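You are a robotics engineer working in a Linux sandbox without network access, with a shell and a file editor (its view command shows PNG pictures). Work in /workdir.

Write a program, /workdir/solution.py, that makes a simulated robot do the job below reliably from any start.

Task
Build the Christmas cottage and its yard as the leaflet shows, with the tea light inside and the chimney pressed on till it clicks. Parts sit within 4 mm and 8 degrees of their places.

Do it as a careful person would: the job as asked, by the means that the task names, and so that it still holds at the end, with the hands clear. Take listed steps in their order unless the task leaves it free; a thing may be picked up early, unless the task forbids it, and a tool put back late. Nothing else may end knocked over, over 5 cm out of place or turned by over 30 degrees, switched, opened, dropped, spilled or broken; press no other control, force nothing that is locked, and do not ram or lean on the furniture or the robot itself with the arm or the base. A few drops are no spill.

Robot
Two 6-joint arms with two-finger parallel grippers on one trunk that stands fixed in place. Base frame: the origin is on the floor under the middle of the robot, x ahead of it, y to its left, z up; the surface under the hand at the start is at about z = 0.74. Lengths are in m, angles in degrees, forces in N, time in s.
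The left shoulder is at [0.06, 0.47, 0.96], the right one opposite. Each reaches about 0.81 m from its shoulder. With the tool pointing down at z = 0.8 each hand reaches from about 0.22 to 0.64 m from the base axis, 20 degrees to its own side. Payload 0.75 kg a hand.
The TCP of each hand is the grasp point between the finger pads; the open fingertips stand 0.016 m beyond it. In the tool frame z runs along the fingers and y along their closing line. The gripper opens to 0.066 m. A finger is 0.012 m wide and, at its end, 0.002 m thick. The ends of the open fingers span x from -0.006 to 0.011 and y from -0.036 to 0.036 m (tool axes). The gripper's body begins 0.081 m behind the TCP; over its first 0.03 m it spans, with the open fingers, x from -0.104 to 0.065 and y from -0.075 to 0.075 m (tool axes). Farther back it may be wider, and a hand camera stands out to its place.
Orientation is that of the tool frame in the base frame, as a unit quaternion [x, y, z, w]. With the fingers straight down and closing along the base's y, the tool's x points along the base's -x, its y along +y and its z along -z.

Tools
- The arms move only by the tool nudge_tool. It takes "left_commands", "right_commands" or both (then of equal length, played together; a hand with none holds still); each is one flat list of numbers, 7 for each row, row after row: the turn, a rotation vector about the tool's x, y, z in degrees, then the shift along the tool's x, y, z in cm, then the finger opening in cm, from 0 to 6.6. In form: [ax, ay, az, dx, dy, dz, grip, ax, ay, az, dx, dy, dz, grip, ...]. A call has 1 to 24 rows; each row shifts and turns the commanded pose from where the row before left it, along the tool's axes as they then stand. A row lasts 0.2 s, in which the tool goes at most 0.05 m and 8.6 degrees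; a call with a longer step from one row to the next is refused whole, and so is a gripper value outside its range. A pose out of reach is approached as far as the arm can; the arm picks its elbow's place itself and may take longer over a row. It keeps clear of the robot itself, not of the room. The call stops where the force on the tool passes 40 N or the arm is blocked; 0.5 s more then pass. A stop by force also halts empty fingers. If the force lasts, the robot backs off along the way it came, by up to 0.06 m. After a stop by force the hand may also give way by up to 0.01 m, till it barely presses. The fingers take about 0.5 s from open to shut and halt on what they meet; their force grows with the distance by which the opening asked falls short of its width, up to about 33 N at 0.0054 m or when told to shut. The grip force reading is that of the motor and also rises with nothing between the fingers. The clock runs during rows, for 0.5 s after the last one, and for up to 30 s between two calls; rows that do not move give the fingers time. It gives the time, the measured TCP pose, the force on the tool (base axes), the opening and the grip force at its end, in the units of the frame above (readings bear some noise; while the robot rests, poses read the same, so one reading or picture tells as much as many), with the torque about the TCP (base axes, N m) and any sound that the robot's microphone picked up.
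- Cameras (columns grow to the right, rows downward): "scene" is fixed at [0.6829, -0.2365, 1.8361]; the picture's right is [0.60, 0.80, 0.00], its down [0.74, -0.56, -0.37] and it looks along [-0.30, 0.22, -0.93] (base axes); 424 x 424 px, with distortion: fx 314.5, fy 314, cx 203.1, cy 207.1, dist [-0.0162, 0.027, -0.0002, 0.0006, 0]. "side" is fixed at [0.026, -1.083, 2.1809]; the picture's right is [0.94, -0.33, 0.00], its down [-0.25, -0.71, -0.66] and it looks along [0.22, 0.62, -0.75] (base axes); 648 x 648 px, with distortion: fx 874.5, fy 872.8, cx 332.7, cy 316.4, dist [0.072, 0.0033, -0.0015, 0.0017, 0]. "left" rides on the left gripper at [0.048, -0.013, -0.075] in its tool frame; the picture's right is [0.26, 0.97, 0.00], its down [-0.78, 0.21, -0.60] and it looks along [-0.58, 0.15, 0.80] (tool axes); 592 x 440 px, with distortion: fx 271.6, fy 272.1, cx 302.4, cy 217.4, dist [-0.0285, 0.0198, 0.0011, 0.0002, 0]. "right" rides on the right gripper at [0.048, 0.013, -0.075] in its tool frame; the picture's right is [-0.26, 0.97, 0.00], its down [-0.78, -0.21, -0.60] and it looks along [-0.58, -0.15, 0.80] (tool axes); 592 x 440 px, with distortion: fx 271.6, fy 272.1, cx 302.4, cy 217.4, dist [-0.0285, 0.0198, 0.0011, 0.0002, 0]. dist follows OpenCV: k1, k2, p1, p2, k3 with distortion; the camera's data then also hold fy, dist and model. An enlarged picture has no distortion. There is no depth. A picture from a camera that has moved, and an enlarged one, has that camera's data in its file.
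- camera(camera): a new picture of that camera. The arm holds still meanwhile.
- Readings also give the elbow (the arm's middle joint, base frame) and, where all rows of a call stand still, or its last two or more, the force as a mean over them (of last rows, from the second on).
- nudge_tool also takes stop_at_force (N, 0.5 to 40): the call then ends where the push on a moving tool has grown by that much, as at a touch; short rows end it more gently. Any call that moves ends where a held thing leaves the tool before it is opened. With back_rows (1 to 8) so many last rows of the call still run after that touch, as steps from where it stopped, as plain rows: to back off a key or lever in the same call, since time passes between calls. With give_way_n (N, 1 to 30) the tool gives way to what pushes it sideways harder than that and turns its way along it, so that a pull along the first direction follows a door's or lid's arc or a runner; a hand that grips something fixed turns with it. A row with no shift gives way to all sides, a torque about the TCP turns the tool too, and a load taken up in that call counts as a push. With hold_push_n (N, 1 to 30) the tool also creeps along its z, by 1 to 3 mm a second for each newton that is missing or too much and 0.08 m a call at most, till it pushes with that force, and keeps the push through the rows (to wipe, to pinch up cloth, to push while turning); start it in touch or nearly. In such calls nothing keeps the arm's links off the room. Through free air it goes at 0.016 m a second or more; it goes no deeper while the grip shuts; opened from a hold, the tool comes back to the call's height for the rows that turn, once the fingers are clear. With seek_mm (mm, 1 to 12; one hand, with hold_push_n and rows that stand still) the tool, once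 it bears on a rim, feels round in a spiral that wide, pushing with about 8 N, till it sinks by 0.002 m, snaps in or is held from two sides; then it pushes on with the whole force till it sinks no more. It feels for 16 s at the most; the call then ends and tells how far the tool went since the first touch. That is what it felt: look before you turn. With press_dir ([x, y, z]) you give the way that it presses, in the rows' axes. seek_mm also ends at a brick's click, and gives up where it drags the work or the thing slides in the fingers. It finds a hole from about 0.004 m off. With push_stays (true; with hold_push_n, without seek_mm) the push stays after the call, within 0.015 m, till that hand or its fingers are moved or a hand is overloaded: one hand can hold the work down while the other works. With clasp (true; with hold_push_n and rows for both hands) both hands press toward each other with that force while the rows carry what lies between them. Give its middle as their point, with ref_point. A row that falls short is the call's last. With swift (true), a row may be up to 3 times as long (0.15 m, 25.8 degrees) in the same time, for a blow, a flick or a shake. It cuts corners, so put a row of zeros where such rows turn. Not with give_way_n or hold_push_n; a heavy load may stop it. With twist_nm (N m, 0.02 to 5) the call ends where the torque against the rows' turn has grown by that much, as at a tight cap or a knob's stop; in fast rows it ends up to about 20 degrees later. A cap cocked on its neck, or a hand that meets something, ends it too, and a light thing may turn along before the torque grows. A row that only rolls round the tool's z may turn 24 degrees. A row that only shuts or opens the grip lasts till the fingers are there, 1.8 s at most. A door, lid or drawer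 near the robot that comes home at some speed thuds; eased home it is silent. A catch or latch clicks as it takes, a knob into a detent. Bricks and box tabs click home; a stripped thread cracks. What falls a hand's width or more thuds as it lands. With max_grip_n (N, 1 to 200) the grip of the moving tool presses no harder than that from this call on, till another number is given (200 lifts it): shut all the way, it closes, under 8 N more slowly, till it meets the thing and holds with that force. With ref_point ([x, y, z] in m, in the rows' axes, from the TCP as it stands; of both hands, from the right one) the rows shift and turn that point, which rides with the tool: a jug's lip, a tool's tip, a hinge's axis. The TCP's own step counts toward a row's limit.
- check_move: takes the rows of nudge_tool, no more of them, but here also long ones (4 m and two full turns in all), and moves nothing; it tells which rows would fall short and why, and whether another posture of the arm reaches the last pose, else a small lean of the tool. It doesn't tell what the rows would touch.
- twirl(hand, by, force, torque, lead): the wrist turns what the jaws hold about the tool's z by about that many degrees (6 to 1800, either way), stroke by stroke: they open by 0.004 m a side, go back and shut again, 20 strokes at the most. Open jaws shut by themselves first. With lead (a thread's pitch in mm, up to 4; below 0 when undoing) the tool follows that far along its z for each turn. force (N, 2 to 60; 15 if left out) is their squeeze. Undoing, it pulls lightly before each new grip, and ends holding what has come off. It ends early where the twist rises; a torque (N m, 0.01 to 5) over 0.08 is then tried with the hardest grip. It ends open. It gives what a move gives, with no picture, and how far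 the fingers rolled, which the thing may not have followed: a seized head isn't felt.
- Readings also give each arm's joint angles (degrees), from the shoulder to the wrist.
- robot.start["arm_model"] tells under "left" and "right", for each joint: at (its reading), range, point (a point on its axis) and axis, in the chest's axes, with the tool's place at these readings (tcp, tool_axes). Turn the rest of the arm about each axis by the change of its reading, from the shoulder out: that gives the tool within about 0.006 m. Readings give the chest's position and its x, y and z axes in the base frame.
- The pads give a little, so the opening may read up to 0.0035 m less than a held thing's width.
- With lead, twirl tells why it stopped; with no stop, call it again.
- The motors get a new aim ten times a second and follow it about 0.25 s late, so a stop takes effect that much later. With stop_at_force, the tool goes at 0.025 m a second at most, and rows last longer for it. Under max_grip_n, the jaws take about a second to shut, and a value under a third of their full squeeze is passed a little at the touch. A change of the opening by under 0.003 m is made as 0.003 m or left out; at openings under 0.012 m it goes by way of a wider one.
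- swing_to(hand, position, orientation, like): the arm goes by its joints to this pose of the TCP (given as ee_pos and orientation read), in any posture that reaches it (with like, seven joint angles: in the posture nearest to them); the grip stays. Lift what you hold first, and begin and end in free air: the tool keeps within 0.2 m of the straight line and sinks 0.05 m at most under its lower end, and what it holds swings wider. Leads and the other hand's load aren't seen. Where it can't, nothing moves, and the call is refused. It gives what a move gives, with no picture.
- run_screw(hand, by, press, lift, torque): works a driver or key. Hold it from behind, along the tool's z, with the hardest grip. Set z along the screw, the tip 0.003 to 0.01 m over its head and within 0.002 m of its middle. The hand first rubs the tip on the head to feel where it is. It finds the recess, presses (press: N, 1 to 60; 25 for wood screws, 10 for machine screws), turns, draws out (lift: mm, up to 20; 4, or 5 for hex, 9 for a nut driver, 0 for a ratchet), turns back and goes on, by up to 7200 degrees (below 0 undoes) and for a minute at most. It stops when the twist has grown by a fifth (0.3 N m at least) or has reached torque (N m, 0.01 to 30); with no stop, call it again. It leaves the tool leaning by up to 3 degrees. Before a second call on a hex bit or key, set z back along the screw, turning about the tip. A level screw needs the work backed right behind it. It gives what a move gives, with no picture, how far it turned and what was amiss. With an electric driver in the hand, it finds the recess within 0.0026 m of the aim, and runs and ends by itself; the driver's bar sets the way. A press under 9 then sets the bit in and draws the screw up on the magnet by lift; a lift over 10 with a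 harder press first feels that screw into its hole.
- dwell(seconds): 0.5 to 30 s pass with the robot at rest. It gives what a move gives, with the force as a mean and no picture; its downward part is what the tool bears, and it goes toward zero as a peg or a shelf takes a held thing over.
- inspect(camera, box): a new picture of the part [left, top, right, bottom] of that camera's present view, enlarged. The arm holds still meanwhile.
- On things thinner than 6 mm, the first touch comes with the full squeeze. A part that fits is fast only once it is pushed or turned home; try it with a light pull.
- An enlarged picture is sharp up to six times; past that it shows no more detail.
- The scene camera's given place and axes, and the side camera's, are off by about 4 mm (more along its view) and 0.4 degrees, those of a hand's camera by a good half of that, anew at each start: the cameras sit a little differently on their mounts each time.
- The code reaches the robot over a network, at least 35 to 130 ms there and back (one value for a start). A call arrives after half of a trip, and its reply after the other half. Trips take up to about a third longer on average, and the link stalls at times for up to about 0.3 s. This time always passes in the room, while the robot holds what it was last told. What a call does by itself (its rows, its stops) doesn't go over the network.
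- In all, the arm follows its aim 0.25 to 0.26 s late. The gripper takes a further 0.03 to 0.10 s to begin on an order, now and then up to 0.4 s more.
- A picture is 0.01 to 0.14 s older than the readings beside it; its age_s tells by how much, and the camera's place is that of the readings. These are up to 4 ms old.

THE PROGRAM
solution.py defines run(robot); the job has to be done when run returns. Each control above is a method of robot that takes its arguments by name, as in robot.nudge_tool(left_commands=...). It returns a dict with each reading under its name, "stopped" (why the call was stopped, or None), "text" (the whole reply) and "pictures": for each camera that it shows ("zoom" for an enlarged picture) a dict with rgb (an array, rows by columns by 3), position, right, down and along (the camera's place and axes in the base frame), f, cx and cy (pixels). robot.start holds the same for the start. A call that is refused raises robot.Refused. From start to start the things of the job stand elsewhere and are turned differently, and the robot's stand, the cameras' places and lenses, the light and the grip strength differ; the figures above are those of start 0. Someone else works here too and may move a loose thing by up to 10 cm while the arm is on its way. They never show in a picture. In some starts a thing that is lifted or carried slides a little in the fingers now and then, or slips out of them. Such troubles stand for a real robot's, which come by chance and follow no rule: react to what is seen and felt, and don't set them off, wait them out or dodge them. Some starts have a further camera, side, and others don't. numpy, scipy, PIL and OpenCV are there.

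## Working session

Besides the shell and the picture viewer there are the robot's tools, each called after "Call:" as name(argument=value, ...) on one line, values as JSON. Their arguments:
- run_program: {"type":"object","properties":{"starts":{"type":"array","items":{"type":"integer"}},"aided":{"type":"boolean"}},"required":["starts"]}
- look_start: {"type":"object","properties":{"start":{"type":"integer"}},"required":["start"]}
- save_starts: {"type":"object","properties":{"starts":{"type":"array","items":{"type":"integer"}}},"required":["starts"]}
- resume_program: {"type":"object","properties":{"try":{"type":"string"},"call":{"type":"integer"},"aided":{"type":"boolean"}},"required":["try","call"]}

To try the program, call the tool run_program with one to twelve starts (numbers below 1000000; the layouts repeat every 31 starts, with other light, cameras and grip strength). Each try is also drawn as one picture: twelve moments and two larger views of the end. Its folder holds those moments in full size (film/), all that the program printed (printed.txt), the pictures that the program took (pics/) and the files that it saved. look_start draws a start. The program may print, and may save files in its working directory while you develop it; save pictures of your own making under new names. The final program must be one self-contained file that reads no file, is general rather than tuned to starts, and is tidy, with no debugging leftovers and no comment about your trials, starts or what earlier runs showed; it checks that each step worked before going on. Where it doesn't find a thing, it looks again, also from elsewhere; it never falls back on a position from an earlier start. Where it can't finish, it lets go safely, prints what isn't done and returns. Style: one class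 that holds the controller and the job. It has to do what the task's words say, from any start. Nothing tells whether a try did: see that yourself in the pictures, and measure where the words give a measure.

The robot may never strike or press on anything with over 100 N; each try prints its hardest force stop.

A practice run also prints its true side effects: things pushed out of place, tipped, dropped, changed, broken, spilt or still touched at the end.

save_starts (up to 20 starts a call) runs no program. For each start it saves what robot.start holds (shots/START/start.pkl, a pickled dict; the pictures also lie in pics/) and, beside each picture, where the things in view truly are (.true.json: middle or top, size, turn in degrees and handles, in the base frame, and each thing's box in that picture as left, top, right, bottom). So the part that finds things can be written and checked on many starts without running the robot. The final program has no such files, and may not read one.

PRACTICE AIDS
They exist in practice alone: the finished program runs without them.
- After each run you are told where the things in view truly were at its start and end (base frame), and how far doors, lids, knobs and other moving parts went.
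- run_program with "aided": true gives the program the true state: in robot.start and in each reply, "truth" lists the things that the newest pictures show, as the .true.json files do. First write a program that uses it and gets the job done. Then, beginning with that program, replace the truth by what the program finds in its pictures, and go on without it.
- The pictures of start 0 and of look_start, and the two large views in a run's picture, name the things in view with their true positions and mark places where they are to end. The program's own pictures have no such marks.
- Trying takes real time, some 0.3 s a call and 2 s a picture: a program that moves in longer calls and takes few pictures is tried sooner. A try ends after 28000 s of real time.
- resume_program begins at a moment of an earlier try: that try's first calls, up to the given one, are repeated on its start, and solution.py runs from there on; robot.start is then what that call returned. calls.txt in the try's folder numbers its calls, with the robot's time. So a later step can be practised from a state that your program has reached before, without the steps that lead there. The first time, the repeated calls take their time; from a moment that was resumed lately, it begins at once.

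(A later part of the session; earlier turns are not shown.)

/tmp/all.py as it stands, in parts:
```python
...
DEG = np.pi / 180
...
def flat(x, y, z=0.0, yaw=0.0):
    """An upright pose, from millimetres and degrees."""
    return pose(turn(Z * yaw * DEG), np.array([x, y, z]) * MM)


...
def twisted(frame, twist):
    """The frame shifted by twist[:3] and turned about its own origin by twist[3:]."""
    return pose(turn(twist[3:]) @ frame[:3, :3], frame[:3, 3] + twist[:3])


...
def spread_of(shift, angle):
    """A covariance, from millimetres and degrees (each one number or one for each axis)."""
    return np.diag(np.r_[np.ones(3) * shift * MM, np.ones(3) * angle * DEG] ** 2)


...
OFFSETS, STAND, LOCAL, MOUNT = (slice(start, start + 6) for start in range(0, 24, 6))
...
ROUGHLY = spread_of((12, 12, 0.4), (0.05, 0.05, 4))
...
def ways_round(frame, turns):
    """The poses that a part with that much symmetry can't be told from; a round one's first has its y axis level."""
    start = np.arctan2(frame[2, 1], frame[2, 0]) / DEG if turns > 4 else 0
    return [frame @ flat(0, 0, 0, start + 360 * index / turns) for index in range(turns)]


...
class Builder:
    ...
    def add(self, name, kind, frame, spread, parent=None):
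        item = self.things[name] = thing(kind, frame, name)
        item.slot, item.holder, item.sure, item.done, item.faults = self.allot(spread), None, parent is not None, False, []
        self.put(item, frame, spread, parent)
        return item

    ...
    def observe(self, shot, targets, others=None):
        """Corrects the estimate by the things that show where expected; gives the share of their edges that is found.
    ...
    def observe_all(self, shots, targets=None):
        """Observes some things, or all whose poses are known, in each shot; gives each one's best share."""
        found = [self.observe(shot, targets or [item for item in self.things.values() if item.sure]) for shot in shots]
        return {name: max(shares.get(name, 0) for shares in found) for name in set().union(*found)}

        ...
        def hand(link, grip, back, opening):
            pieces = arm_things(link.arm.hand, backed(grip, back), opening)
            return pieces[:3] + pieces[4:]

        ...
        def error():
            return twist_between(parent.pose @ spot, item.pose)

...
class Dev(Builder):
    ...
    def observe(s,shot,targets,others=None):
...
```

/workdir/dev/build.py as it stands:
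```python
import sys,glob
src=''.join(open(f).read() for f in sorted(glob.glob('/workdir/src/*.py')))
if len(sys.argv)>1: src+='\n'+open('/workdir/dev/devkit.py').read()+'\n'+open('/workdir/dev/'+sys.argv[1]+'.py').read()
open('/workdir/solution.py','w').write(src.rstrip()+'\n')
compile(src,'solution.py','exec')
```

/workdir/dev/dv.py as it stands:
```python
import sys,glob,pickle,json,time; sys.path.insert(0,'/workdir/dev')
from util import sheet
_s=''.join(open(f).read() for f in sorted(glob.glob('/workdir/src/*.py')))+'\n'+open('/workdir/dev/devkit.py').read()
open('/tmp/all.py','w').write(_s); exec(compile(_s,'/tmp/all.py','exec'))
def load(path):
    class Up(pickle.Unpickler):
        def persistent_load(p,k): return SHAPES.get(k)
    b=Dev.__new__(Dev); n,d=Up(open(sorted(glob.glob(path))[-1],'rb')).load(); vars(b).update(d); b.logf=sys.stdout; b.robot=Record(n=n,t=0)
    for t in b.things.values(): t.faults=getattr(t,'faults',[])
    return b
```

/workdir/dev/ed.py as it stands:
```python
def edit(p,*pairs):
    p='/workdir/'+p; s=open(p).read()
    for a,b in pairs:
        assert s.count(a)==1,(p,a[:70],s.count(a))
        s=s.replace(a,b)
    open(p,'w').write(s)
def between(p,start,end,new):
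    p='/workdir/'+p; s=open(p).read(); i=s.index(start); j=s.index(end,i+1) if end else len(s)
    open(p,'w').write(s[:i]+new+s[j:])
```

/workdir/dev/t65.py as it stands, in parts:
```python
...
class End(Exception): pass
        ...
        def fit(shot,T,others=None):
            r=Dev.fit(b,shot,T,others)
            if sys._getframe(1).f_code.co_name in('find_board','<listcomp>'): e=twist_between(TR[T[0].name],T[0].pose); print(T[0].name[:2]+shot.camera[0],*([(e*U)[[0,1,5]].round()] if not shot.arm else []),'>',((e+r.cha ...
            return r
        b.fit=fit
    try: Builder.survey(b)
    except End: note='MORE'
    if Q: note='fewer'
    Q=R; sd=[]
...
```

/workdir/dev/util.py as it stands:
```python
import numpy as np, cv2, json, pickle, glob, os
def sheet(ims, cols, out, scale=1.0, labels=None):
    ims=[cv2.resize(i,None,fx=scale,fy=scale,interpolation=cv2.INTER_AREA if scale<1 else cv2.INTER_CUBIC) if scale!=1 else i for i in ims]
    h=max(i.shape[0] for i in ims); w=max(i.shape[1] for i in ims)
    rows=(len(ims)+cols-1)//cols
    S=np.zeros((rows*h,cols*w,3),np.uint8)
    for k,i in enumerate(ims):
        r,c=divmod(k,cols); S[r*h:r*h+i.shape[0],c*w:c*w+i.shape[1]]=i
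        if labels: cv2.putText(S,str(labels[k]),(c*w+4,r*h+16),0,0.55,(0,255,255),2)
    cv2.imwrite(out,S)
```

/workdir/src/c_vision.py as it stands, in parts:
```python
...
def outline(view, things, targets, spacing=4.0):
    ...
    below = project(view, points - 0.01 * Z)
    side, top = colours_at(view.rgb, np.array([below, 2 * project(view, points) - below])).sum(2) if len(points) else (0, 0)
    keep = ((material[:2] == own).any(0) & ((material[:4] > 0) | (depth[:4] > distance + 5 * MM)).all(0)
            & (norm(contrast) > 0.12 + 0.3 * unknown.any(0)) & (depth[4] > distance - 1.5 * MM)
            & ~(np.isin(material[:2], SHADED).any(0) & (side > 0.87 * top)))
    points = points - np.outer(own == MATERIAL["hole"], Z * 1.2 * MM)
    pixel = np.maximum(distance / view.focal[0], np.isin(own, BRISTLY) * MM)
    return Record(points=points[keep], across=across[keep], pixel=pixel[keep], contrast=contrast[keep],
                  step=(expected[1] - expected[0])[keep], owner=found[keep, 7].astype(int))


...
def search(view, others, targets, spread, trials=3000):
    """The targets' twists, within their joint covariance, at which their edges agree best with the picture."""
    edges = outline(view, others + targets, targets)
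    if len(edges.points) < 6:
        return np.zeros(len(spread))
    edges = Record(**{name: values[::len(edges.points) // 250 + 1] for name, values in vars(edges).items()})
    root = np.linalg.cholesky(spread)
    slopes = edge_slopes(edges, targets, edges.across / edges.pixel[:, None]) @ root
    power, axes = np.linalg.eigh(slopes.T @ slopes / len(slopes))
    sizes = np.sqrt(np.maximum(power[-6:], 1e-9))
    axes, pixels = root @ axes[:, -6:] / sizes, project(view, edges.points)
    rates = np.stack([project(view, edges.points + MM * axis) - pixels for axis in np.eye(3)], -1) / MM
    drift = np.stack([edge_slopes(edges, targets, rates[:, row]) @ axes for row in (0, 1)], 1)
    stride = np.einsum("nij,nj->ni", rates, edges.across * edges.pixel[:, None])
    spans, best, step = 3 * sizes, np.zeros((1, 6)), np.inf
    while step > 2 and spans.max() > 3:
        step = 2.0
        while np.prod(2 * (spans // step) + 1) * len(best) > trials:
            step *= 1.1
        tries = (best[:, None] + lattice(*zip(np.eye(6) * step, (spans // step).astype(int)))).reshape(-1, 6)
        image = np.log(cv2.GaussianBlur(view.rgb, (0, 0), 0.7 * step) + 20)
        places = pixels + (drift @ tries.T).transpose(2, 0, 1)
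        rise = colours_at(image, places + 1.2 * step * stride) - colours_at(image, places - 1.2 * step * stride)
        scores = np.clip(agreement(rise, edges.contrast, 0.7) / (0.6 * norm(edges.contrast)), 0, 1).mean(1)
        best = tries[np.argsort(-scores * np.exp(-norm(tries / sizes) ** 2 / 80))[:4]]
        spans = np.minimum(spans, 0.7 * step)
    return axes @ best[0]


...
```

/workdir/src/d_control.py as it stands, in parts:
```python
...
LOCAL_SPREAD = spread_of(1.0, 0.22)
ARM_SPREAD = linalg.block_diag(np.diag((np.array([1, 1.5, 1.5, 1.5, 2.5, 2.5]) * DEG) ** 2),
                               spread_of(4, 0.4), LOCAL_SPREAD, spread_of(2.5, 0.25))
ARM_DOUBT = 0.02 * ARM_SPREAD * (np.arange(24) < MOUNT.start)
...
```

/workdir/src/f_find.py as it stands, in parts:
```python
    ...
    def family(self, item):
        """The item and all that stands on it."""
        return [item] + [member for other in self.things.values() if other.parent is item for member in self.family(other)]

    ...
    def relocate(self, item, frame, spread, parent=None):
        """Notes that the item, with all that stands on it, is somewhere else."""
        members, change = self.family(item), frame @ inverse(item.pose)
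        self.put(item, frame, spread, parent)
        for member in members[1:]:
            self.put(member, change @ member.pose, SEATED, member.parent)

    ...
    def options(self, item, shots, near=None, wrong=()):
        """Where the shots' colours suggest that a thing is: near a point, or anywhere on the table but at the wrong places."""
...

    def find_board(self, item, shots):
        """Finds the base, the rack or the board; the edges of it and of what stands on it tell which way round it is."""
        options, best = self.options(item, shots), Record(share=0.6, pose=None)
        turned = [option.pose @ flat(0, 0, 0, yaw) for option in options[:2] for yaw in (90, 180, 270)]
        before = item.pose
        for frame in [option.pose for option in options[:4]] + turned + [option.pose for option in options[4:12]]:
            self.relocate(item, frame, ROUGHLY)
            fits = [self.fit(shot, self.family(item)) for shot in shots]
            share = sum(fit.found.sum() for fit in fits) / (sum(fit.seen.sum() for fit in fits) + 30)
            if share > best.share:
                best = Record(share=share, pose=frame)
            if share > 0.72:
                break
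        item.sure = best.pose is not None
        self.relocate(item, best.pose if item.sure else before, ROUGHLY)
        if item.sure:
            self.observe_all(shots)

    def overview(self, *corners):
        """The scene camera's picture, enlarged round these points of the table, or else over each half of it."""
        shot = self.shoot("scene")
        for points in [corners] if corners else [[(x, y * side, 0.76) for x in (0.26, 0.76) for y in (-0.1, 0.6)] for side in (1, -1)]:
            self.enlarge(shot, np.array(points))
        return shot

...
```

```bash
cd /workdir && python - <<'E'
import sys; sys.path.insert(0,'dev')
from ed import *
between('src/f_find.py','    def find_board(','    def overview(','''    def find_board(self, item, shots):
        """Finds the base, the rack or the board; the edges of it and of what stands on it tell which way round it is."""
        def fitted(frame, chosen):
            self.relocate(item, frame, ROUGHLY)
            fits = [self.fit(shot, self.family(item)) for shot in chosen]
            return Record(pose=twisted(frame, fits[0].change[:6] * [1, 1, 0, 0, 0, 1]),
                          share=sum(fit.found.sum() for fit in fits) / (sum(fit.seen.sum() for fit in fits) + 30))

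        before, frames = item.pose, [option.pose for option in self.options(item, shots)[:12]] + [item.pose]
        rough = sorted((fitted(frame, shots[:1]) for frame in frames + [frames[0] @ flat(0, 0, 0, yaw) for yaw in range(15, 360, 15)]),
                       key=lambda fit: -fit.share)
        best = max((fitted(frame, shots) for fit in rough[:2] for frame in ways_round(fit.pose, 4)), key=lambda fit: fit.share)
        item.sure = best.share > 0.6
        self.relocate(item, best.pose if item.sure else before, ROUGHLY)
        if item.sure:
            self.observe(shots[0], self.family(item))
            self.observe_all(shots[1:])

''')
edit('src/c_vision.py',
('''step=(expected[1] - expected[0])[keep], owner=found[keep, 7].astype(int))''','''step=(expected[1] - expected[0])[keep], owner=found[keep, 7].astype(int), known=~sampled.any(0)[keep])'''),
('''    edges = Record(**{name: values[::len(edges.points) // 250 + 1] for name, values in vars(edges).items()})
''','''    chosen = np.flatnonzero(edges.known | (edges.known.sum() < 40))
    edges = Record(**{name: values[chosen[::len(chosen) // 250 + 1]] for name, values in vars(edges).items()})
'''))
E
export OMP_NUM_THREADS=1 OPENBLAS_NUM_THREADS=1; cd dev; sed -i "s/in('find_board','<listcomp>')/in('fitted','<listcomp>')/; s/    try: Builder.survey(b)/    t0=time.process_time()\n    try: Builder.survey(b)/; s/    if Q: note='fewer'/    note+=' fewer'*bool(Q)+' %.0fs'%(time.process_time()-t0)/" t65.py; (python t65.py 030_start{16,17,18,19,20,21,22,23} > /tmp/o1 2>&1 &); python t65.py 032_start{21,7,16,19,20,47,50,54} 2>&1 | tail -20; sleep 10; cat /tmp/o1 | tail
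```

```text
032_start21  fewer 21s err 3 5 2 sd 0.9 . r20/32 . rX . rX . rX ................
/032_start7  21s err 0 1 1 sd 0.7 . r22/32 . rX ....... rX . rX ......
032_start16  21s err 2 2 2 sd 0.7  l5/31 . l5/32 ... l240/268! ............
032_start19  20s err 1 1 2 sd 0.9 ..................
032_start20  19s err 7 8 6 sd 0.8 . r37/56 ............... r104/135 ..
032_start47  19s err 4 4 7 sd 0.7  l9/30 . l3/24 ... l203/231! .............
032_start50  20s err 3 4 3 sd 0.8 .............................................
032_start54  18s err 2 3 2 sd 0.9 ............ rX ...........
030_start16  fewer 20s err 3 2 2 sd 0.9  l8/30 . l4/32 ... l242/269! ................ r11/17 
030_start17  20s err 2 2 2 sd 0.8 ........... rX ........
030_start18  20s err 2 4 2 sd 0.7 ...................
030_start19  20s err 1 1 2 sd 0.9 ..................
030_start20  20s err 7 8 6 sd 0.7 . r36/55 ............... rX ....
030_start21  fewer 21s err 7 3 3 sd 1.0 . r19/33 . rX . rX . rX .... r46/72 .....
030_start22  19s err 2 2 1 sd 0.7 ........... rX .......
030_start23  20s err 2 2 2 sd 0.7 .......................... r49/64 .
```

```bash
cd /workdir/dev && cat > t66.py <<'E'
from dv import *
E=[];seen=set()
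for d in sorted(glob.glob('/workdir/runs/03[02]_start*')+glob.glob('/workdir/runs/02[78]_start*'))[::-1]:
    s=int(d.split('start')[1])
    if s in seen: continue
    try: b=load(d+'/cp_doorwall_*')
    except Exception: continue
    seen.add(s)
    for a in b.arms.values():
        e=np.r_[a.error[OFFSETS]/DEG,a.error[STAND]*U,a.error[MOUNT]*U]; E.append(e)
        if s in(21,16,47,19,50) or abs(e[:6]).max()>4.5: print(s,a.hand[0],e[:6].round(1))
E=np.array(E); print(len(E),'mean',E.mean(0).round(1),'\nrms',np.sqrt((E**2).mean(0)).round(2),'\nmax',abs(E).max(0).round(1))
E
python t66.py
```

```text
50 l [-1.   0.1 -0.4  0.4  0.1  2.3]
50 r [ 1.1  0.1  0.1 -0.8 -1.4 -0.4]
47 l [-1.2  0.1 -0.3  4.1 -4.4  3.2]
47 r [ 0.5  0.5 -0.4 -1.9  0.4  3.2]
21 l [-0.1 -0.  -0.  -0.5 -0.4 -1.3]
21 r [-1.5 -0.4 -0.2  6.1 -0.3  3.3]
19 l [-0.2  0.2 -0.4  0.3  0.1  2.4]
19 r [ 0.3  0.1  0.  -0.8 -1.3 -0.4]
16 l [-0.8 -0.  -0.5  4.2 -4.2  3.3]
16 r [ 0.   0.5 -0.4 -1.9  0.4  3.3]
36 r [-1.2  0.3 -0.1  4.9 -1.1 -0.5]
32 l [ 1.2  0.4 -0.2 -4.8 -1.9 -2.6]
32 r [-0.3  0.3  0.   1.1  0.5 -7.6]
14 r [ 1.   0.5 -0.  -2.8 -5.   1.6]
44 mean [-0.2  0.1 -0.1  0.5 -0.5  0.3 -0.4 -0.6  1.2 -0.  -0.   0.  -0.4  0.   0.2 -0.  -0.   0. ] 
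rms [0.73 0.27 0.26 2.44 1.68 2.18 5.05 2.73 1.37 0.18 0.23 0.12 2.03 1.71 2.61 0.13 0.13 0.13] 
max [ 1.6  0.5  0.6  6.1  5.   7.6 13.2  6.7  3.   0.5  0.6  0.3  5.4  4.1  5.7  0.3  0.4  0.3]
```

```bash
cd /workdir && python - <<'E'
import sys; sys.path.insert(0,'dev')
from ed import *
edit('src/d_control.py',('[1, 1.5, 1.5, 1.5, 2.5, 2.5]','[1, 1, 1, 3, 2.5, 3]'),('spread_of(4, 0.4), LOCAL_SPREAD','spread_of(5, 0.4), LOCAL_SPREAD'))
E
export OMP_NUM_THREADS=1 OPENBLAS_NUM_THREADS=1; cd dev; (python t65.py 030_start{16,17,18,19,20,21,22,23} > /tmp/o1 2>&1 &); python t65.py 032_start{21,7,16,19,20,47,50,54} 2>&1 | tail -20; sleep 10; cat /tmp/o1 | tail
```

```text
032_start21  fewer 16s err 3 3 2 sd 0.7 ........................
/032_start7  17s err 1 1 1 sd 0.7 ............. rX ......
032_start16  17s err 2 2 2 sd 0.7  l5/31 . l5/31 ... l240/267! ............
032_start19  16s err 1 1 2 sd 0.9 ..................
032_start20  16s err 7 8 6 sd 0.8 . r36/55 ............... r104/135 ..
032_start47  16s err 4 4 5 sd 0.7  l4/13  r39/65  l8/32 ... l203/230! .............
032_start50  16s err 3 4 2 sd 0.8 .............................................
032_start54  16s err 2 3 2 sd 0.9 ............ rX ...........
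030_start16  fewer 17s err 2 2 1 sd 0.9  l4/30 . lX ... l242/269! ................ r11/17 
030_start17  17s err 1 1 1 sd 0.9 .......... rX ........
030_start18  16s err 3 4 2 sd 0.7 ...................
030_start19  16s err 2 1 2 sd 0.9 ..................
030_start20  16s err 7 8 6 sd 0.7 . r38/56 ............... rX ....
030_start21  fewer 16s err 7 4 4 sd 0.8 ............ r38/58 .....
030_start22  15s err 1 2 2 sd 0.7 ........... rX .......
030_start23  16s err 2 2 2 sd 0.7 .......................... r49/64 .
```

```bash
cd /workdir && python dev/build.py exp19 && rm -rf runs/02[5789]_*/see runs/031_*/see
```

```text
(no output)
```

Call:
run_program(starts=[24,25,26,27,28,29,30,81])

```text
start 24: the program ran to its end; ended at 1510 s after 884 calls; force stops 0; side effects: none; picture: runs/033_start24/film.png
truly, at the start (base frame, m): snowy yard base middle [0.496, 0.016, 0.752], turned -91.0 degrees; grooved corner post middle [0.344, 0.442, 0.785], turned -96.0 degrees; grooved corner post middle [0.337, 0.376, 0.785], turned -96.0 degrees; grooved corner post middle [0.331, 0.311, 0.785], turned -96.0 degrees; grooved corner post middle [0.324, 0.245, 0.785], turned -96.0 degrees; door wall middle [0.4, 0.401, 0.793], turned -96.0 degrees; window wall middle [0.387, 0.272, 0.793], turned -96.0 degrees; gable wall middle [0.462, 0.415, 0.812], turned -96.0 degrees; gable wall middle [0.536, 0.408, 0.812], turned -96.0 degrees; battery tea light middle [0.374, -0.254, 0.776], turned -97.0 degrees; cottage roof middle [0.523, 0.254, 0.794], turned 33.0 degrees; picket fence middle [0.383, -0.344, 0.77], turned -94.0 degrees; picket fence middle [0.438, -0.348, 0.77], turned -94.0 degrees; green brush tree middle [0.594, -0.193, 0.804],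 turned -94.0 degrees; pink brush tree middle [0.588, -0.278, 0.786], turned -94.0 degrees; red brush tree middle [0.6, -0.43, 0.788], turned -59.0 degrees
truly, at the end (base frame, m): snowy yard base middle [0.372, 0.04, 0.752], turned -91.0 degrees; grooved corner post middle [0.445, 0.092, 0.787], turned 179.0 degrees; grooved corner post middle [0.443, -0.014, 0.787], turned 88.0 degrees; grooved corner post middle [0.369, -0.012, 0.787], turned -1.0 degrees; grooved corner post middle [0.371, 0.093, 0.787], turned -91.0 degrees; door wall middle [0.37, 0.04, 0.795], turned 89.0 degrees; window wall middle [0.445, 0.039, 0.795], turned 89.0 degrees; gable wall middle [0.405, -0.013, 0.814], turned 179.0 degrees; gable wall middle [0.408, 0.093, 0.814], turned 179.0 degrees; battery tea light middle [0.407, 0.04, 0.778], turned -95.0 degrees; cottage roof middle [0.406, 0.039, 0.859], turned 89.0 degrees; picket fence middle [0.285, -0.015, 0.772], turned 89.0 degrees; picket fence middle [0.288, 0.1, 0.772], turned 89.0 degrees; green brush tree middle [0.437, 0.142, 0.806], turned -98.0 degrees; pink brush tree middle [0.355, 0.141, 0.788], turned 127.0 degrees; red brush tree middle [0.425, -0.064, 0.796], turned -58.0 degrees
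The cottage and its yard are built.

start 25: the program ran to its end; ended at 597 s after 338 calls; force stops 0; side effects: none; picture: runs/033_start25/film.png
truly, at the start (base frame, m): snowy yard base middle [0.517, 0.016, 0.752], turned -1.0 degrees; grooved corner post middle [0.409, 0.446, 0.785], turned -95.0 degrees; grooved corner post middle [0.403, 0.38, 0.785], turned -95.0 degrees; grooved corner post middle [0.397, 0.314, 0.785], turned -95.0 degrees; grooved corner post middle [0.391, 0.249, 0.785], turned -95.0 degrees; door wall middle [0.466, 0.405, 0.793], turned -95.0 degrees; window wall middle [0.454, 0.276, 0.793], turned -95.0 degrees; gable wall middle [0.527, 0.42, 0.812], turned -95.0 degrees; gable wall middle [0.602, 0.413, 0.812], turned -95.0 degrees; battery tea light middle [0.72, -0.299, 0.765], turned -69.0 degrees; cottage roof middle [0.608, 0.214, 0.785], turned -5.0 degrees; picket fence middle [0.459, -0.371, 0.77], turned -87.0 degrees; picket fence middle [0.514, -0.369, 0.77], turned -87.0 degrees; green brush tree middle [0.652, -0.198, 0.804], turned -87.0 degrees; pink brush tree middle [0.562, -0.506, 0.753], turned 5.0 degrees; red brush tree middle [0.659, -0.368, 0.794], turned -87.0 degrees
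truly, at the end (base frame, m): snowy yard base middle [0.43, 0.045, 0.752], turned 2.0 degrees; grooved corner post middle [0.375, 0.114, 0.787], turned -87.0 degrees; grooved corner post middle [0.481, 0.119, 0.787], turned -178.0 degrees; grooved corner post middle [0.484, 0.045, 0.788], turned 93.0 degrees; grooved corner post middle [0.378, 0.04, 0.787], turned 2.0 degrees; door wall middle [0.465, 0.406, 0.793], turned -95.0 degrees; window wall middle [0.453, 0.277, 0.793], turned -95.0 degrees; gable wall middle [0.526, 0.42, 0.812], turned -95.0 degrees; gable wall middle [0.601, 0.413, 0.812], turned -95.0 degrees; battery tea light middle [0.72, -0.299, 0.765], turned -69.0 degrees; cottage roof middle [0.607, 0.214, 0.785], turned -5.0 degrees; picket fence middle [0.459, -0.371, 0.77], turned -87.0 degrees; picket fence middle [0.514, -0.369, 0.77], turned -87.0 degrees; green brush tree middle [0.652, -0.198, 0.804], turned -87.0 degrees; pink brush tree middle [0.562, -0.506, 0.753], turned 5.0 degrees; red brush tree middle [0.659, -0.368, 0.794], turned -87.0 degrees
Stopped: no grip gets hold of the tea light.
Not in place: tea light, gable 1, gable 2, window wall, door wall, roof, chimney, green tree, pink tree, red tree, snowman, lamp, fence 1, fence 2.

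start 26: the program ran to its end; ended at 1647 s after 979 calls; force stops 0; side effects: none; picture: runs/033_start26/film.png
truly, at the start (base frame, m): snowy yard base middle [0.488, 0.052, 0.752], turned -91.0 degrees; grooved corner post middle [0.378, 0.467, 0.785], turned -98.0 degrees; grooved corner post middle [0.369, 0.402, 0.785], turned -98.0 degrees; grooved corner post middle [0.359, 0.337, 0.785], turned -98.0 degrees; grooved corner post middle [0.35, 0.271, 0.785], turned -98.0 degrees; door wall middle [0.433, 0.424, 0.793], turned -98.0 degrees; window wall middle [0.414, 0.296, 0.793], turned -98.0 degrees; gable wall middle [0.495, 0.436, 0.812], turned -98.0 degrees; gable wall middle [0.569, 0.425, 0.812], turned -98.0 degrees; battery tea light middle [0.328, -0.212, 0.776], turned -128.0 degrees; cottage roof middle [0.525, 0.293, 0.794], turned -98.0 degrees; picket fence middle [0.36, -0.365, 0.77], turned -86.0 degrees; picket fence middle [0.415, -0.361, 0.77], turned -86.0 degrees; green brush tree middle [0.689, -0.162, 0.754], turned -91.0 degrees; pink brush tree middle [0.36, -0.438, 0.78], turned -41.0 degrees; red brush tree middle [0.553, -0.501, 0.754], turned 125.0 degrees
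truly, at the end (base frame, m): snowy yard base middle [0.37, 0.044, 0.752], turned -91.0 degrees; grooved corner post middle [0.443, 0.095, 0.787], turned 179.0 degrees; grooved corner post middle [0.44, -0.011, 0.787], turned 89.0 degrees; grooved corner post middle [0.366, -0.009, 0.787], turned -1.0 degrees; grooved corner post middle [0.369, 0.097, 0.787], turned -91.0 degrees; door wall middle [0.368, 0.043, 0.795], turned 89.0 degrees; window wall middle [0.442, 0.042, 0.795], turned 89.0 degrees; gable wall middle [0.403, -0.011, 0.814], turned -2.0 degrees; gable wall middle [0.405, 0.096, 0.814], turned 178.0 degrees; battery tea light middle [0.405, 0.044, 0.778], turned 3.0 degrees; cottage roof middle [0.404, 0.044, 0.859], turned 89.0 degrees; picket fence middle [0.283, -0.012, 0.772], turned 89.0 degrees; picket fence middle [0.285, 0.104, 0.772], turned -91.0 degrees; green brush tree middle [0.434, 0.145, 0.806], turned -53.0 degrees; pink brush tree middle [0.352, 0.144, 0.788], turned -157.0 degrees; red brush tree middle [0.422, -0.061, 0.796], turned -125.0 degrees
The cottage and its yard are built.

start 27: the program ran to its end; ended at 1197 s after 703 calls; force stops 0; side effects: none; picture: runs/033_start27/film.png
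truly, at the start (base frame, m): snowy yard base middle [0.57, 0.136, 0.752], turned 84.0 degrees; grooved corner post middle [0.403, 0.542, 0.785], turned -92.0 degrees; grooved corner post middle [0.4, 0.476, 0.785], turned -92.0 degrees; grooved corner post middle [0.397, 0.41, 0.785], turned -92.0 degrees; grooved corner post middle [0.394, 0.344, 0.785], turned -92.0 degrees; door wall middle [0.461, 0.504, 0.793], turned -92.0 degrees; window wall middle [0.456, 0.375, 0.793], turned -92.0 degrees; gable wall middle [0.522, 0.522, 0.812], turned -92.0 degrees; gable wall middle [0.597, 0.519, 0.812], turned -92.0 degrees; battery tea light middle [0.585, -0.227, 0.776], turned -84.0 degrees; cottage roof middle [0.566, 0.383, 0.794], turned -92.0 degrees; picket fence middle [0.415, -0.265, 0.77], turned -90.0 degrees; picket fence middle [0.47, -0.265, 0.77], turned -90.0 degrees; green brush tree middle [0.574, -0.441, 0.754], turned 5.0 degrees; pink brush tree middle [0.747, -0.221, 0.753], turned -114.0 degrees; red brush tree middle [0.487, -0.009, 0.763], turned 62.0 degrees
truly, at the end (base frame, m): snowy yard base middle [0.408, 0.091, 0.752], turned 87.0 degrees; grooved corner post middle [0.333, 0.042, 0.787], turned -3.0 degrees; grooved corner post middle [0.338, 0.148, 0.787], turned -92.0 degrees; grooved corner post middle [0.412, 0.144, 0.787], turned 177.0 degrees; grooved corner post middle [0.407, 0.038, 0.787], turned 87.0 degrees; door wall middle [0.41, 0.091, 0.795], turned -93.0 degrees; window wall middle [0.336, 0.094, 0.795], turned 87.0 degrees; gable wall middle [0.375, 0.146, 0.814], turned 177.0 degrees; gable wall middle [0.369, 0.04, 0.814], turned 178.0 degrees; battery tea light middle [0.373, 0.093, 0.778], turned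 57.0 degrees; cottage roof middle [0.372, 0.093, 0.859], turned -93.0 degrees; picket fence middle [0.415, -0.265, 0.77], turned -90.0 degrees; picket fence middle [0.47, -0.265, 0.77], turned -90.0 degrees; green brush tree middle [0.574, -0.441, 0.754], turned 5.0 degrees; pink brush tree middle [0.747, -0.221, 0.753], turned -114.0 degrees; red brush tree middle [0.434, -0.401, 0.754], turned 28.0 degrees
Stopped: no grip gets hold of the chimney.
Not in place: chimney, green tree, pink tree, red tree, snowman, lamp, fence 1, fence 2.

start 28: the program ran to its end; ended at 1586 s after 928 calls; force stops 0; side effects: none; picture: runs/033_start28/film.png
truly, at the start (base frame, m): snowy yard base middle [0.516, 0.028, 0.752], turned -14.0 degrees; grooved corner post middle [0.386, 0.436, 0.785], turned -90.0 degrees; grooved corner post middle [0.386, 0.37, 0.785], turned -90.0 degrees; grooved corner post middle [0.387, 0.304, 0.785], turned -90.0 degrees; grooved corner post middle [0.387, 0.238, 0.785], turned -90.0 degrees; door wall middle [0.446, 0.402, 0.793], turned -90.0 degrees; window wall middle [0.447, 0.272, 0.793], turned -90.0 degrees; gable wall middle [0.506, 0.422, 0.812], turned -90.0 degrees; gable wall middle [0.581, 0.423, 0.812], turned -90.0 degrees; battery tea light middle [0.385, -0.182, 0.776], turned -104.0 degrees; cottage roof middle [0.557, 0.286, 0.794], turned -90.0 degrees; picket fence middle [0.415, -0.365, 0.77], turned -90.0 degrees; picket fence middle [0.47, -0.365, 0.77], turned -90.0 degrees; green brush tree middle [0.615, -0.2, 0.804], turned -90.0 degrees; pink brush tree middle [0.53, -0.117, 0.753], turned -152.0 degrees; red brush tree middle [0.46, -0.517, 0.754], turned 2.0 degrees
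truly, at the end (base frame, m): snowy yard base middle [0.453, 0.052, 0.752], turned -12.0 degrees; grooved corner post middle [0.416, 0.134, 0.787], turned -103.0 degrees; grooved corner post middle [0.52, 0.111, 0.787], turned 168.0 degrees; grooved corner post middle [0.504, 0.039, 0.787], turned 78.0 degrees; grooved corner post middle [0.4, 0.061, 0.787], turned -13.0 degrees; door wall middle [0.453, 0.049, 0.795], turned 168.0 degrees; window wall middle [0.468, 0.122, 0.795], turned -12.0 degrees; gable wall middle [0.512, 0.074, 0.814], turned 78.0 degrees; gable wall middle [0.408, 0.097, 0.814], turned -103.0 degrees; battery tea light middle [0.461, 0.086, 0.778], turned 97.0 degrees; cottage roof middle [0.46, 0.086, 0.859], turned 167.0 degrees; picket fence middle [0.491, -0.044, 0.772], turned -12.0 degrees; picket fence middle [0.378, -0.019, 0.772], turned -12.0 degrees; green brush tree middle [0.365, 0.135, 0.806], turned 39.0 degrees; pink brush tree middle [0.351, 0.054, 0.788], turned 2.0 degrees; red brush tree middle [0.565, 0.084, 0.796], turned 40.0 degrees
The cottage and its yard are built.

start 29: the program ran to its end; ended at 792 s after 519 calls; force stops 0; side effects: none; picture: runs/033_start29/film.png
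truly, at the start (base frame, m): snowy yard base middle [0.593, 0.016, 0.752], turned -83.0 degrees; grooved corner post middle [0.502, 0.459, 0.785], turned -89.0 degrees; grooved corner post middle [0.503, 0.393, 0.785], turned -89.0 degrees; grooved corner post middle [0.504, 0.327, 0.785], turned -89.0 degrees; grooved corner post middle [0.504, 0.261, 0.785], turned -89.0 degrees; door wall middle [0.563, 0.425, 0.793], turned -89.0 degrees; window wall middle [0.564, 0.295, 0.793], turned -89.0 degrees; gable wall middle [0.622, 0.445, 0.812], turned -89.0 degrees; gable wall middle [0.697, 0.446, 0.812], turned -89.0 degrees; battery tea light middle [0.627, -0.334, 0.776], turned -81.0 degrees; cottage roof middle [0.677, 0.298, 0.794], turned 108.0 degrees; picket fence middle [0.462, -0.371, 0.77], turned -94.0 degrees; picket fence middle [0.517, -0.375, 0.77], turned -94.0 degrees; green brush tree middle [0.728, -0.286, 0.798], turned -42.0 degrees; pink brush tree middle [0.795, -0.369, 0.753], turned -70.0 degrees; red brush tree middle [0.795, -0.449, 0.754], turned 95.0 degrees
truly, at the end (base frame, m): snowy yard base middle [0.594, 0.016, 0.752], turned -83.0 degrees; grooved corner post middle [0.6, -0.501, 0.749], turned 0.0 degrees; grooved corner post middle [0.54, -0.5, 0.749], turned 0.0 degrees; grooved corner post middle [0.598, -0.037, 0.788], turned 8.0 degrees; grooved corner post middle [0.585, 0.068, 0.787], turned -83.0 degrees; door wall middle [0.562, 0.425, 0.793], turned -90.0 degrees; window wall middle [0.563, 0.295, 0.793], turned -90.0 degrees; gable wall middle [0.622, 0.446, 0.812], turned -90.0 degrees; gable wall middle [0.697, 0.446, 0.812], turned -90.0 degrees; battery tea light middle [0.627, -0.334, 0.776], turned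 -81.0 degrees; cottage roof middle [0.676, 0.298, 0.794], turned 108.0 degrees; picket fence middle [0.462, -0.371, 0.77], turned -94.0 degrees; picket fence middle [0.517, -0.375, 0.77], turned -94.0 degrees; green brush tree middle [0.728, -0.286, 0.798], turned -42.0 degrees; pink brush tree middle [0.795, -0.369, 0.753], turned -70.0 degrees; red brush tree middle [0.795, -0.449, 0.754], turned 95.0 degrees
Stopped: it doesn't stay done.
Not in place: post 3, post 4, tea light, gable 1, gable 2, window wall, door wall, roof, chimney, green tree, pink tree, red tree, snowman, lamp, fence 1, fence 2.

start 30: the program ran to its end; ended at 1635 s after 956 calls; force stops 0; side effects: none; picture: runs/033_start30/film.png
truly, at the start (base frame, m): snowy yard base middle [0.542, 0.021, 0.752], turned 179.0 degrees; grooved corner post middle [0.438, 0.426, 0.785], turned -92.0 degrees; grooved corner post middle [0.436, 0.36, 0.785], turned -92.0 degrees; grooved corner post middle [0.434, 0.294, 0.785], turned -92.0 degrees; grooved corner post middle [0.431, 0.228, 0.785], turned -92.0 degrees; door wall middle [0.497, 0.389, 0.793], turned -92.0 degrees; window wall middle [0.492, 0.259, 0.793], turned -92.0 degrees; gable wall middle [0.558, 0.406, 0.812], turned -92.0 degrees; gable wall middle [0.633, 0.404, 0.812], turned -92.0 degrees; battery tea light middle [0.457, -0.274, 0.776], turned 71.0 degrees; cottage roof middle [0.594, 0.248, 0.794], turned -4.0 degrees; picket fence middle [0.403, -0.364, 0.77], turned -91.0 degrees; picket fence middle [0.458, -0.365, 0.77], turned -91.0 degrees; green brush tree middle [0.666, -0.174, 0.798], turned -91.0 degrees; pink brush tree middle [0.395, -0.141, 0.78], turned -1.0 degrees; red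 brush tree middle [0.746, -0.238, 0.754], turned 86.0 degrees
truly, at the end (base frame, m): snowy yard base middle [0.442, 0.038, 0.752], turned 174.0 degrees; grooved corner post middle [0.487, -0.039, 0.788], turned 84.0 degrees; grooved corner post middle [0.381, -0.028, 0.787], turned -6.0 degrees; grooved corner post middle [0.389, 0.046, 0.787], turned -96.0 degrees; grooved corner post middle [0.495, 0.035, 0.788], turned 174.0 degrees; door wall middle [0.441, 0.04, 0.795], turned 174.0 degrees; window wall middle [0.433, -0.034, 0.795], turned 174.0 degrees; gable wall middle [0.385, 0.008, 0.814], turned 84.0 degrees; gable wall middle [0.492, -0.003, 0.814], turned -96.0 degrees; battery tea light middle [0.439, 0.004, 0.778], turned 90.0 degrees; cottage roof middle [0.437, 0.003, 0.859], turned -6.0 degrees; picket fence middle [0.393, 0.129, 0.772], turned -6.0 degrees; picket fence middle [0.509, 0.118, 0.772], turned 174.0 degrees; green brush tree middle [0.538, -0.034, 0.806], turned -47.0 degrees; pink brush tree middle [0.543, 0.048, 0.788], turned -53.0 degrees; red brush tree middle [0.334, -0.006, 0.796], turned -170.0 degrees
The cottage and its yard are built.

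start 81: the program ran to its end; ended at 1228 s after 659 calls; force stops 0; side effects: none; picture: runs/033_start81/film.png
truly, at the start (base frame, m): snowy yard base middle [0.517, -0.002, 0.752], turned -84.0 degrees; grooved corner post middle [0.405, 0.465, 0.785], turned -105.0 degrees; grooved corner post middle [0.388, 0.402, 0.785], turned -105.0 degrees; grooved corner post middle [0.37, 0.338, 0.785], turned -105.0 degrees; grooved corner post middle [0.353, 0.274, 0.785], turned -105.0 degrees; door wall middle [0.454, 0.416, 0.793], turned -105.0 degrees; window wall middle [0.419, 0.29, 0.793], turned -105.0 degrees; gable wall middle [0.517, 0.419, 0.812], turned -105.0 degrees; gable wall middle [0.589, 0.399, 0.812], turned -105.0 degrees; battery tea light middle [0.61, -0.456, 0.765], turned -166.0 degrees; cottage roof middle [0.538, 0.253, 0.794], turned 128.0 degrees; picket fence middle [0.366, -0.385, 0.77], turned -87.0 degrees; picket fence middle [0.421, -0.383, 0.77], turned -87.0 degrees; green brush tree middle [0.705, -0.255, 0.754], turned 108.0 degrees; pink brush tree middle [0.316, -0.369, 0.78], turned -13.0 degrees; red brush tree middle [0.712, -0.307, 0.754], turned -83.0 degrees
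truly, at the end (base frame, m): snowy yard base middle [0.604, 0.01, 0.752], turned -87.0 degrees; grooved corner post middle [0.515, -0.498, 0.749], turned 2.0 degrees; grooved corner post middle [0.376, -0.497, 0.749], turned 63.0 degrees; grooved corner post middle [0.496, -0.377, 0.767], turned -16.0 degrees; grooved corner post middle [0.599, 0.063, 0.787], turned -87.0 degrees; door wall middle [0.452, 0.416, 0.793], turned -105.0 degrees; window wall middle [0.418, 0.29, 0.793], turned -105.0 degrees; gable wall middle [0.515, 0.419, 0.812], turned -105.0 degrees; gable wall middle [0.587, 0.399, 0.812], turned -105.0 degrees; battery tea light middle [0.61, -0.456, 0.765], turned -166.0 degrees; cottage roof middle [0.758, -0.456, 0.776], turned -30.0 degrees; picket fence middle [0.366, -0.385, 0.77], turned -87.0 degrees; picket fence middle [0.421, -0.383, 0.77], turned -87.0 degrees; green brush tree middle [0.705, -0.255, 0.754], turned 108.0 degrees; pink brush tree middle [0.316, -0.369, 0.78], turned -13.0 degrees; red brush tree middle [0.712, -0.307, 0.754], turned -83.0 degrees
Stopped: the post 2 is not where it was expected.
Not in place: post 2, post 3, post 4, tea light, gable 1, gable 2, window wall, door wall, roof, chimney, green tree, pink tree, red tree, snowman, lamp, fence 1, fence 2.
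```

```bash
cd /workdir; dev/sm 33 | cut -c1-520; for s in 25 27 29 81; do echo == $s; grep -h "PIN#\|drag\|ring \|ASIDE\|TROUBLE" runs/033_start$s/log.txt | cut -c1-110 | head -17; done
```

```text
24: pre:0 post1:2 post2:1 post3:1 post4:1 tealight:1 gable1:1 gable2:1 windowwall:1 doorwall:1 roof:1 chimney:1 @485[<heard: snap>] roof:0 greentree:1H pinktree:2 redtree:1 snowman:1 lamp:1 fence1:1H fence2:1 review:0
25: pre:0 post1:1 post2:1 post3:2 post4:2 tealight:0 @240[ASIDE tea light; no grip gets hold of X; ASIDE tea light; no grip gets hold of X; ASIDE tea light; no grip gets hold of X; ASIDE tea light; no grip gets hold of X; ASIDE tea light; no grip gets hold of X; ASIDE tea light; no grip gets hold of X; ASIDE tea light; no grip gets hold of X; ASIDE tea light; no grip gets hold of X; ASIDE tea light; no grip gets hold of X; ASIDE tea light; no grip gets hold of X; GAVE UP]
26: pre:0 post1:2 post2:1 post3:2 post4:2 tealight:1 gable1:2 gable2:1 windowwall:1 doorwall:1 roof:2 chimney:1 @529[<heard: snap>] roof:0 greentree:1H pinktree:2 redtree:2 snowman:1 lamp:1 fence1:1H fence2:1 review:0
27: pre:0 @0[ASIDE red tree] post1:1 post2:4 post3:4 post4:1 tealight:1 @299[X sits badly in fingers*2] gable1:1 gable2:1 windowwall:1 doorwall:1 roof:1 chimney:0 @621[ASIDE chimney; no grip gets hold of X; ASIDE chimney; no grip gets hold of X; ASIDE chimney; no grip gets hold of X; ASIDE chimney; no grip gets hold of X; ASIDE chimney; no grip gets hold of X; ASIDE chimney; no grip gets hold of X; ASIDE chimney; no grip gets hold of X; ASIDE chimney; no grip gets hold of X; ASIDE chimney; no grip gets hold of X; A
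28: pre:0 post1:1 post2:1 post3:1 post4:3 tealight:1 gable1:1 gable2:1 windowwall:1 doorwall:1 roof:1 chimney:1H @527[<heard: snap>] roof:0 greentree:1 @600[<stopped in row 6 (right hand): the held >; X slipped out of fingers] pinktree:1H redtree:1H snowman:1 lamp:1 fence1:1 fence2:1 review:0
29: pre:0 post1:1 post2:1H @111[ASIDE post 2] post3:0H @192[ASIDE post 3*5] post4:0H @306[ASIDE post 4*5] post3:0 @421[ASIDE post 3*5; GAVE UP]
30: pre:0 post1:1 post2:1 post3:2 post4:1 tealight:1 gable1:1 gable2:1 windowwall:1 doorwall:1 roof:1 chimney:1 @492[X sits badly in fingers; <heard: snap>] roof:0 greentree:1 pinktree:1 redtree:1H snowman:1 lamp:1H fence1:1HHH @768[X sits badly in fingers] fence2:1H review:0
81: pre:0H @0[base ?; ASIDE roof] post1:1HH post2:0H @211[ASIDE post 2*5] post3:0H @321[ASIDE post 3*5] post4:0H @432[ASIDE post 4*2; X ?; ASIDE post 4; X ?; ASIDE post 4; X ?; ASIDE post 4; X ?] post2:0 @578[ASIDE post 2; X ?; ASIDE post 2; X ?; ASIDE post 2; X ?; ASIDE post 2*2; X ?; GAVE UP]
== 25
[28 72s] PIN#19 green tree True [ 656.83 -200.13  804.72] tilt 0 0.70/3.05/0.81 0.52/2.20/0.50 0.37/1.95/0.39 
[38 88s] PIN#22 pink tree True [ 566.15 -507.48  754.69] tilt 106 0.53/1.04/0.63 0.27/0.62/0.59 0.23/0.55/0.38
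[47 104s] PIN#25 red tree True [ 663.74 -368.87  795.35] tilt 0 0.63/1.52/0.76 0.43/1.07/0.37 0.35/0.98/0.31 0
[56 116s] PIN#28 tea light True [ 725.04 -300.78  766.77] tilt 42 0.44/1.21/0.75 0.40/0.90/0.75 0.18/0.58/0.27
[66 136s] PIN#31 chimney True [ 408.93 -318.69  756.3 ] tilt 179 0.24/0.29/0.92 0.19/0.24/0.21 0.12/0.14/0.24 
[66 136s] drag [0.52 0.02 0.76] [-0.09  0.02  0.  ]
[72 148s] ring 46.40
[76 154s] drag [0.48 0.03 0.76] [-0.05  0.01  0.  ]
[82 162s] ring 46.40
[86 168s] drag [0.44 0.04 0.76] [ 0. -0.  0.]
[86 168s] drag [0.44 0.04 0.76] [ 0. -0.  0.]
[240 371s] ASIDE tea light
[240 371s] TROUBLE no grip gets hold of the tea light
[252 401s] PIN#76 tea light True [ 724.92 -300.86  766.78] tilt 42 0.54/1.36/0.85 0.22/0.73/0.28 0.23/0.53/0.4
[252 401s] ASIDE tea light
[252 401s] TROUBLE no grip gets hold of the tea light
[262 422s] PIN#79 tea light True [ 725.12 -300.87  766.86] tilt 42 0.51/1.26/0.85 0.22/0.73/0.27 0.16/0.35/0.3
== 27
[28 73s] PIN#19 green tree True [ 572.98 -441.63  757.45] tilt 98 0.79/2.69/0.69 0.71/2.39/0.58 0.68/1.89/0.42
[36 83s] PIN#22 pink tree True [ 747.36 -222.48  754.25] tilt 105 0.88/1.39/0.82 0.70/1.01/0.74 0.46/0.68/0.56
[44 96s] PIN#25 red tree True [489.46 -10.72 761.92] tilt 75 0.76/2.63/0.82 0.55/2.08/0.74 0.41/1.57/0.33 0.45
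[54 114s] PIN#28 tea light True [ 586.13 -227.73  776.53] tilt 0 0.61/1.43/0.89 0.52/1.11/0.70 0.42/0.98/0.91 
[62 126s] PIN#31 chimney True [ 722.46 -273.51  750.28] tilt 85 0.80/1.37/0.89 0.43/0.75/0.33 0.35/0.59/0.19 0
[62 126s] ASIDE red tree
[87 188s] drag [0.57 0.13 0.76] [-0.16 -0.03  0.  ]
[94 203s] ring 46.40
[98 209s] drag [0.52 0.13 0.76] [-0.11 -0.03  0.  ]
[104 217s] ring 46.40
[108 222s] drag [0.47 0.12 0.76] [-0.06 -0.03  0.  ]
[114 230s] ring 46.40
[118 235s] drag [0.41 0.09 0.76] [-0. -0.  0.]
[118 235s] drag [0.41 0.09 0.76] [-0. -0.  0.]
[319 530s] TROUBLE the tea light sits badly in the fingers
[354 626s] TROUBLE the tea light sits badly in the fingers
[584 966s] PIN#166 roof True [568.4  383.04 793.14] tilt 0 0.71/28.29/0.81 0.54/17.53/0.82 0.44/16.94/0.49 0.4
== 29
[27 68s] PIN#19 green tree True [ 728.48 -284.89  798.54] tilt 0 0.69/3.12/0.86 0.47/2.15/0.47 0.42/1.75/0.87 
[36 79s] PIN#22 pink tree True [ 795.09 -368.29  753.98] tilt 105 0.81/1.37/0.85 0.54/0.88/0.65 0.40/0.83/0.79
[44 90s] PIN#25 red tree True [ 795.24 -447.71  754.76] tilt 103 0.78/2.15/0.81 0.39/1.38/0.71 0.54/1.25/0.88 
[53 103s] PIN#28 tea light True [ 626.88 -332.45  776.08] tilt 1 0.34/1.11/0.92 0.21/0.70/0.74 0.16/0.38/0.19 
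[61 111s] PIN#31 chimney False [ 626.09 -341.48  775.34] tilt 37 0.35/1000.00/0.19
[78 140s] PIN#37 chimney True [ 476.1  -449.8   756.15] tilt 180 0.60/1.02/0.92 0.34/0.54/0.24 0.34/0.51/0.29 
[78 140s] drag [0.59 0.02 0.76] [-0.13  0.02  0.  ]
[78 140s] drag [0.59 0.02 0.76] [-0.13  0.02  0.  ]
[111 184s] ASIDE post 2
[192 332s] ASIDE post 3
[233 428s] ASIDE post 3
[251 448s] ASIDE post 3
[269 466s] ASIDE post 3
[288 487s] ASIDE post 3
[306 506s] ASIDE post 4
[346 590s] ASIDE post 4
[367 620s] ASIDE post 4
== 81
[27 72s] PIN#19 green tree True [ 706.73 -258.18  754.91] tilt 102 0.72/3.64/0.78 0.33/1.80/0.56 0.12/0.71/0.3
[35 80s] PIN#22 pink tree False [ 707.06 -313.33  753.63] tilt 98
[52 114s] PIN#28 pink tree True [ 318.8  -370.39  779.95] tilt 0 0.79/1.67/0.80 0.47/0.94/0.43 0.45/0.90/0.43 
[61 131s] PIN#31 red tree True [ 713.59 -310.47  754.19] tilt 103 0.78/2.93/0.80 0.63/2.10/0.78 0.48/2.01/0.52
[69 144s] PIN#34 tea light True [ 612.81 -459.39  765.61] tilt 34 0.36/0.75/0.88 0.24/0.55/0.89 0.31/0.54/0.89
[79 162s] PIN#37 chimney True [ 312.88 -298.41  749.82] tilt 85 0.57/0.70/0.88 0.17/0.19/0.14 0.17/0.18/0.22 0
[79 162s] drag [ 0.52 -0.01  0.76] [-0.14  0.03  0.  ]
[82 172s] TROUBLE the base is not where it was expected
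[90 184s] drag [0.61 0.01 0.76] [-0.23  0.    0.  ]
[99 202s] PIN#45 roof True [540.5  249.51 793.1 ] tilt 0 0.70/26.01/0.74 0.48/16.79/0.68 0.53/16.66/0.70 0.44/
[99 202s] ASIDE roof
[137 264s] drag [0.61 0.01 0.76] [-0.23  0.03  0.  ]
[211 384s] ASIDE post 2
[249 470s] ASIDE post 2
[267 503s] ASIDE post 2
[285 533s] ASIDE post 2
[303 566s] ASIDE post 2
```

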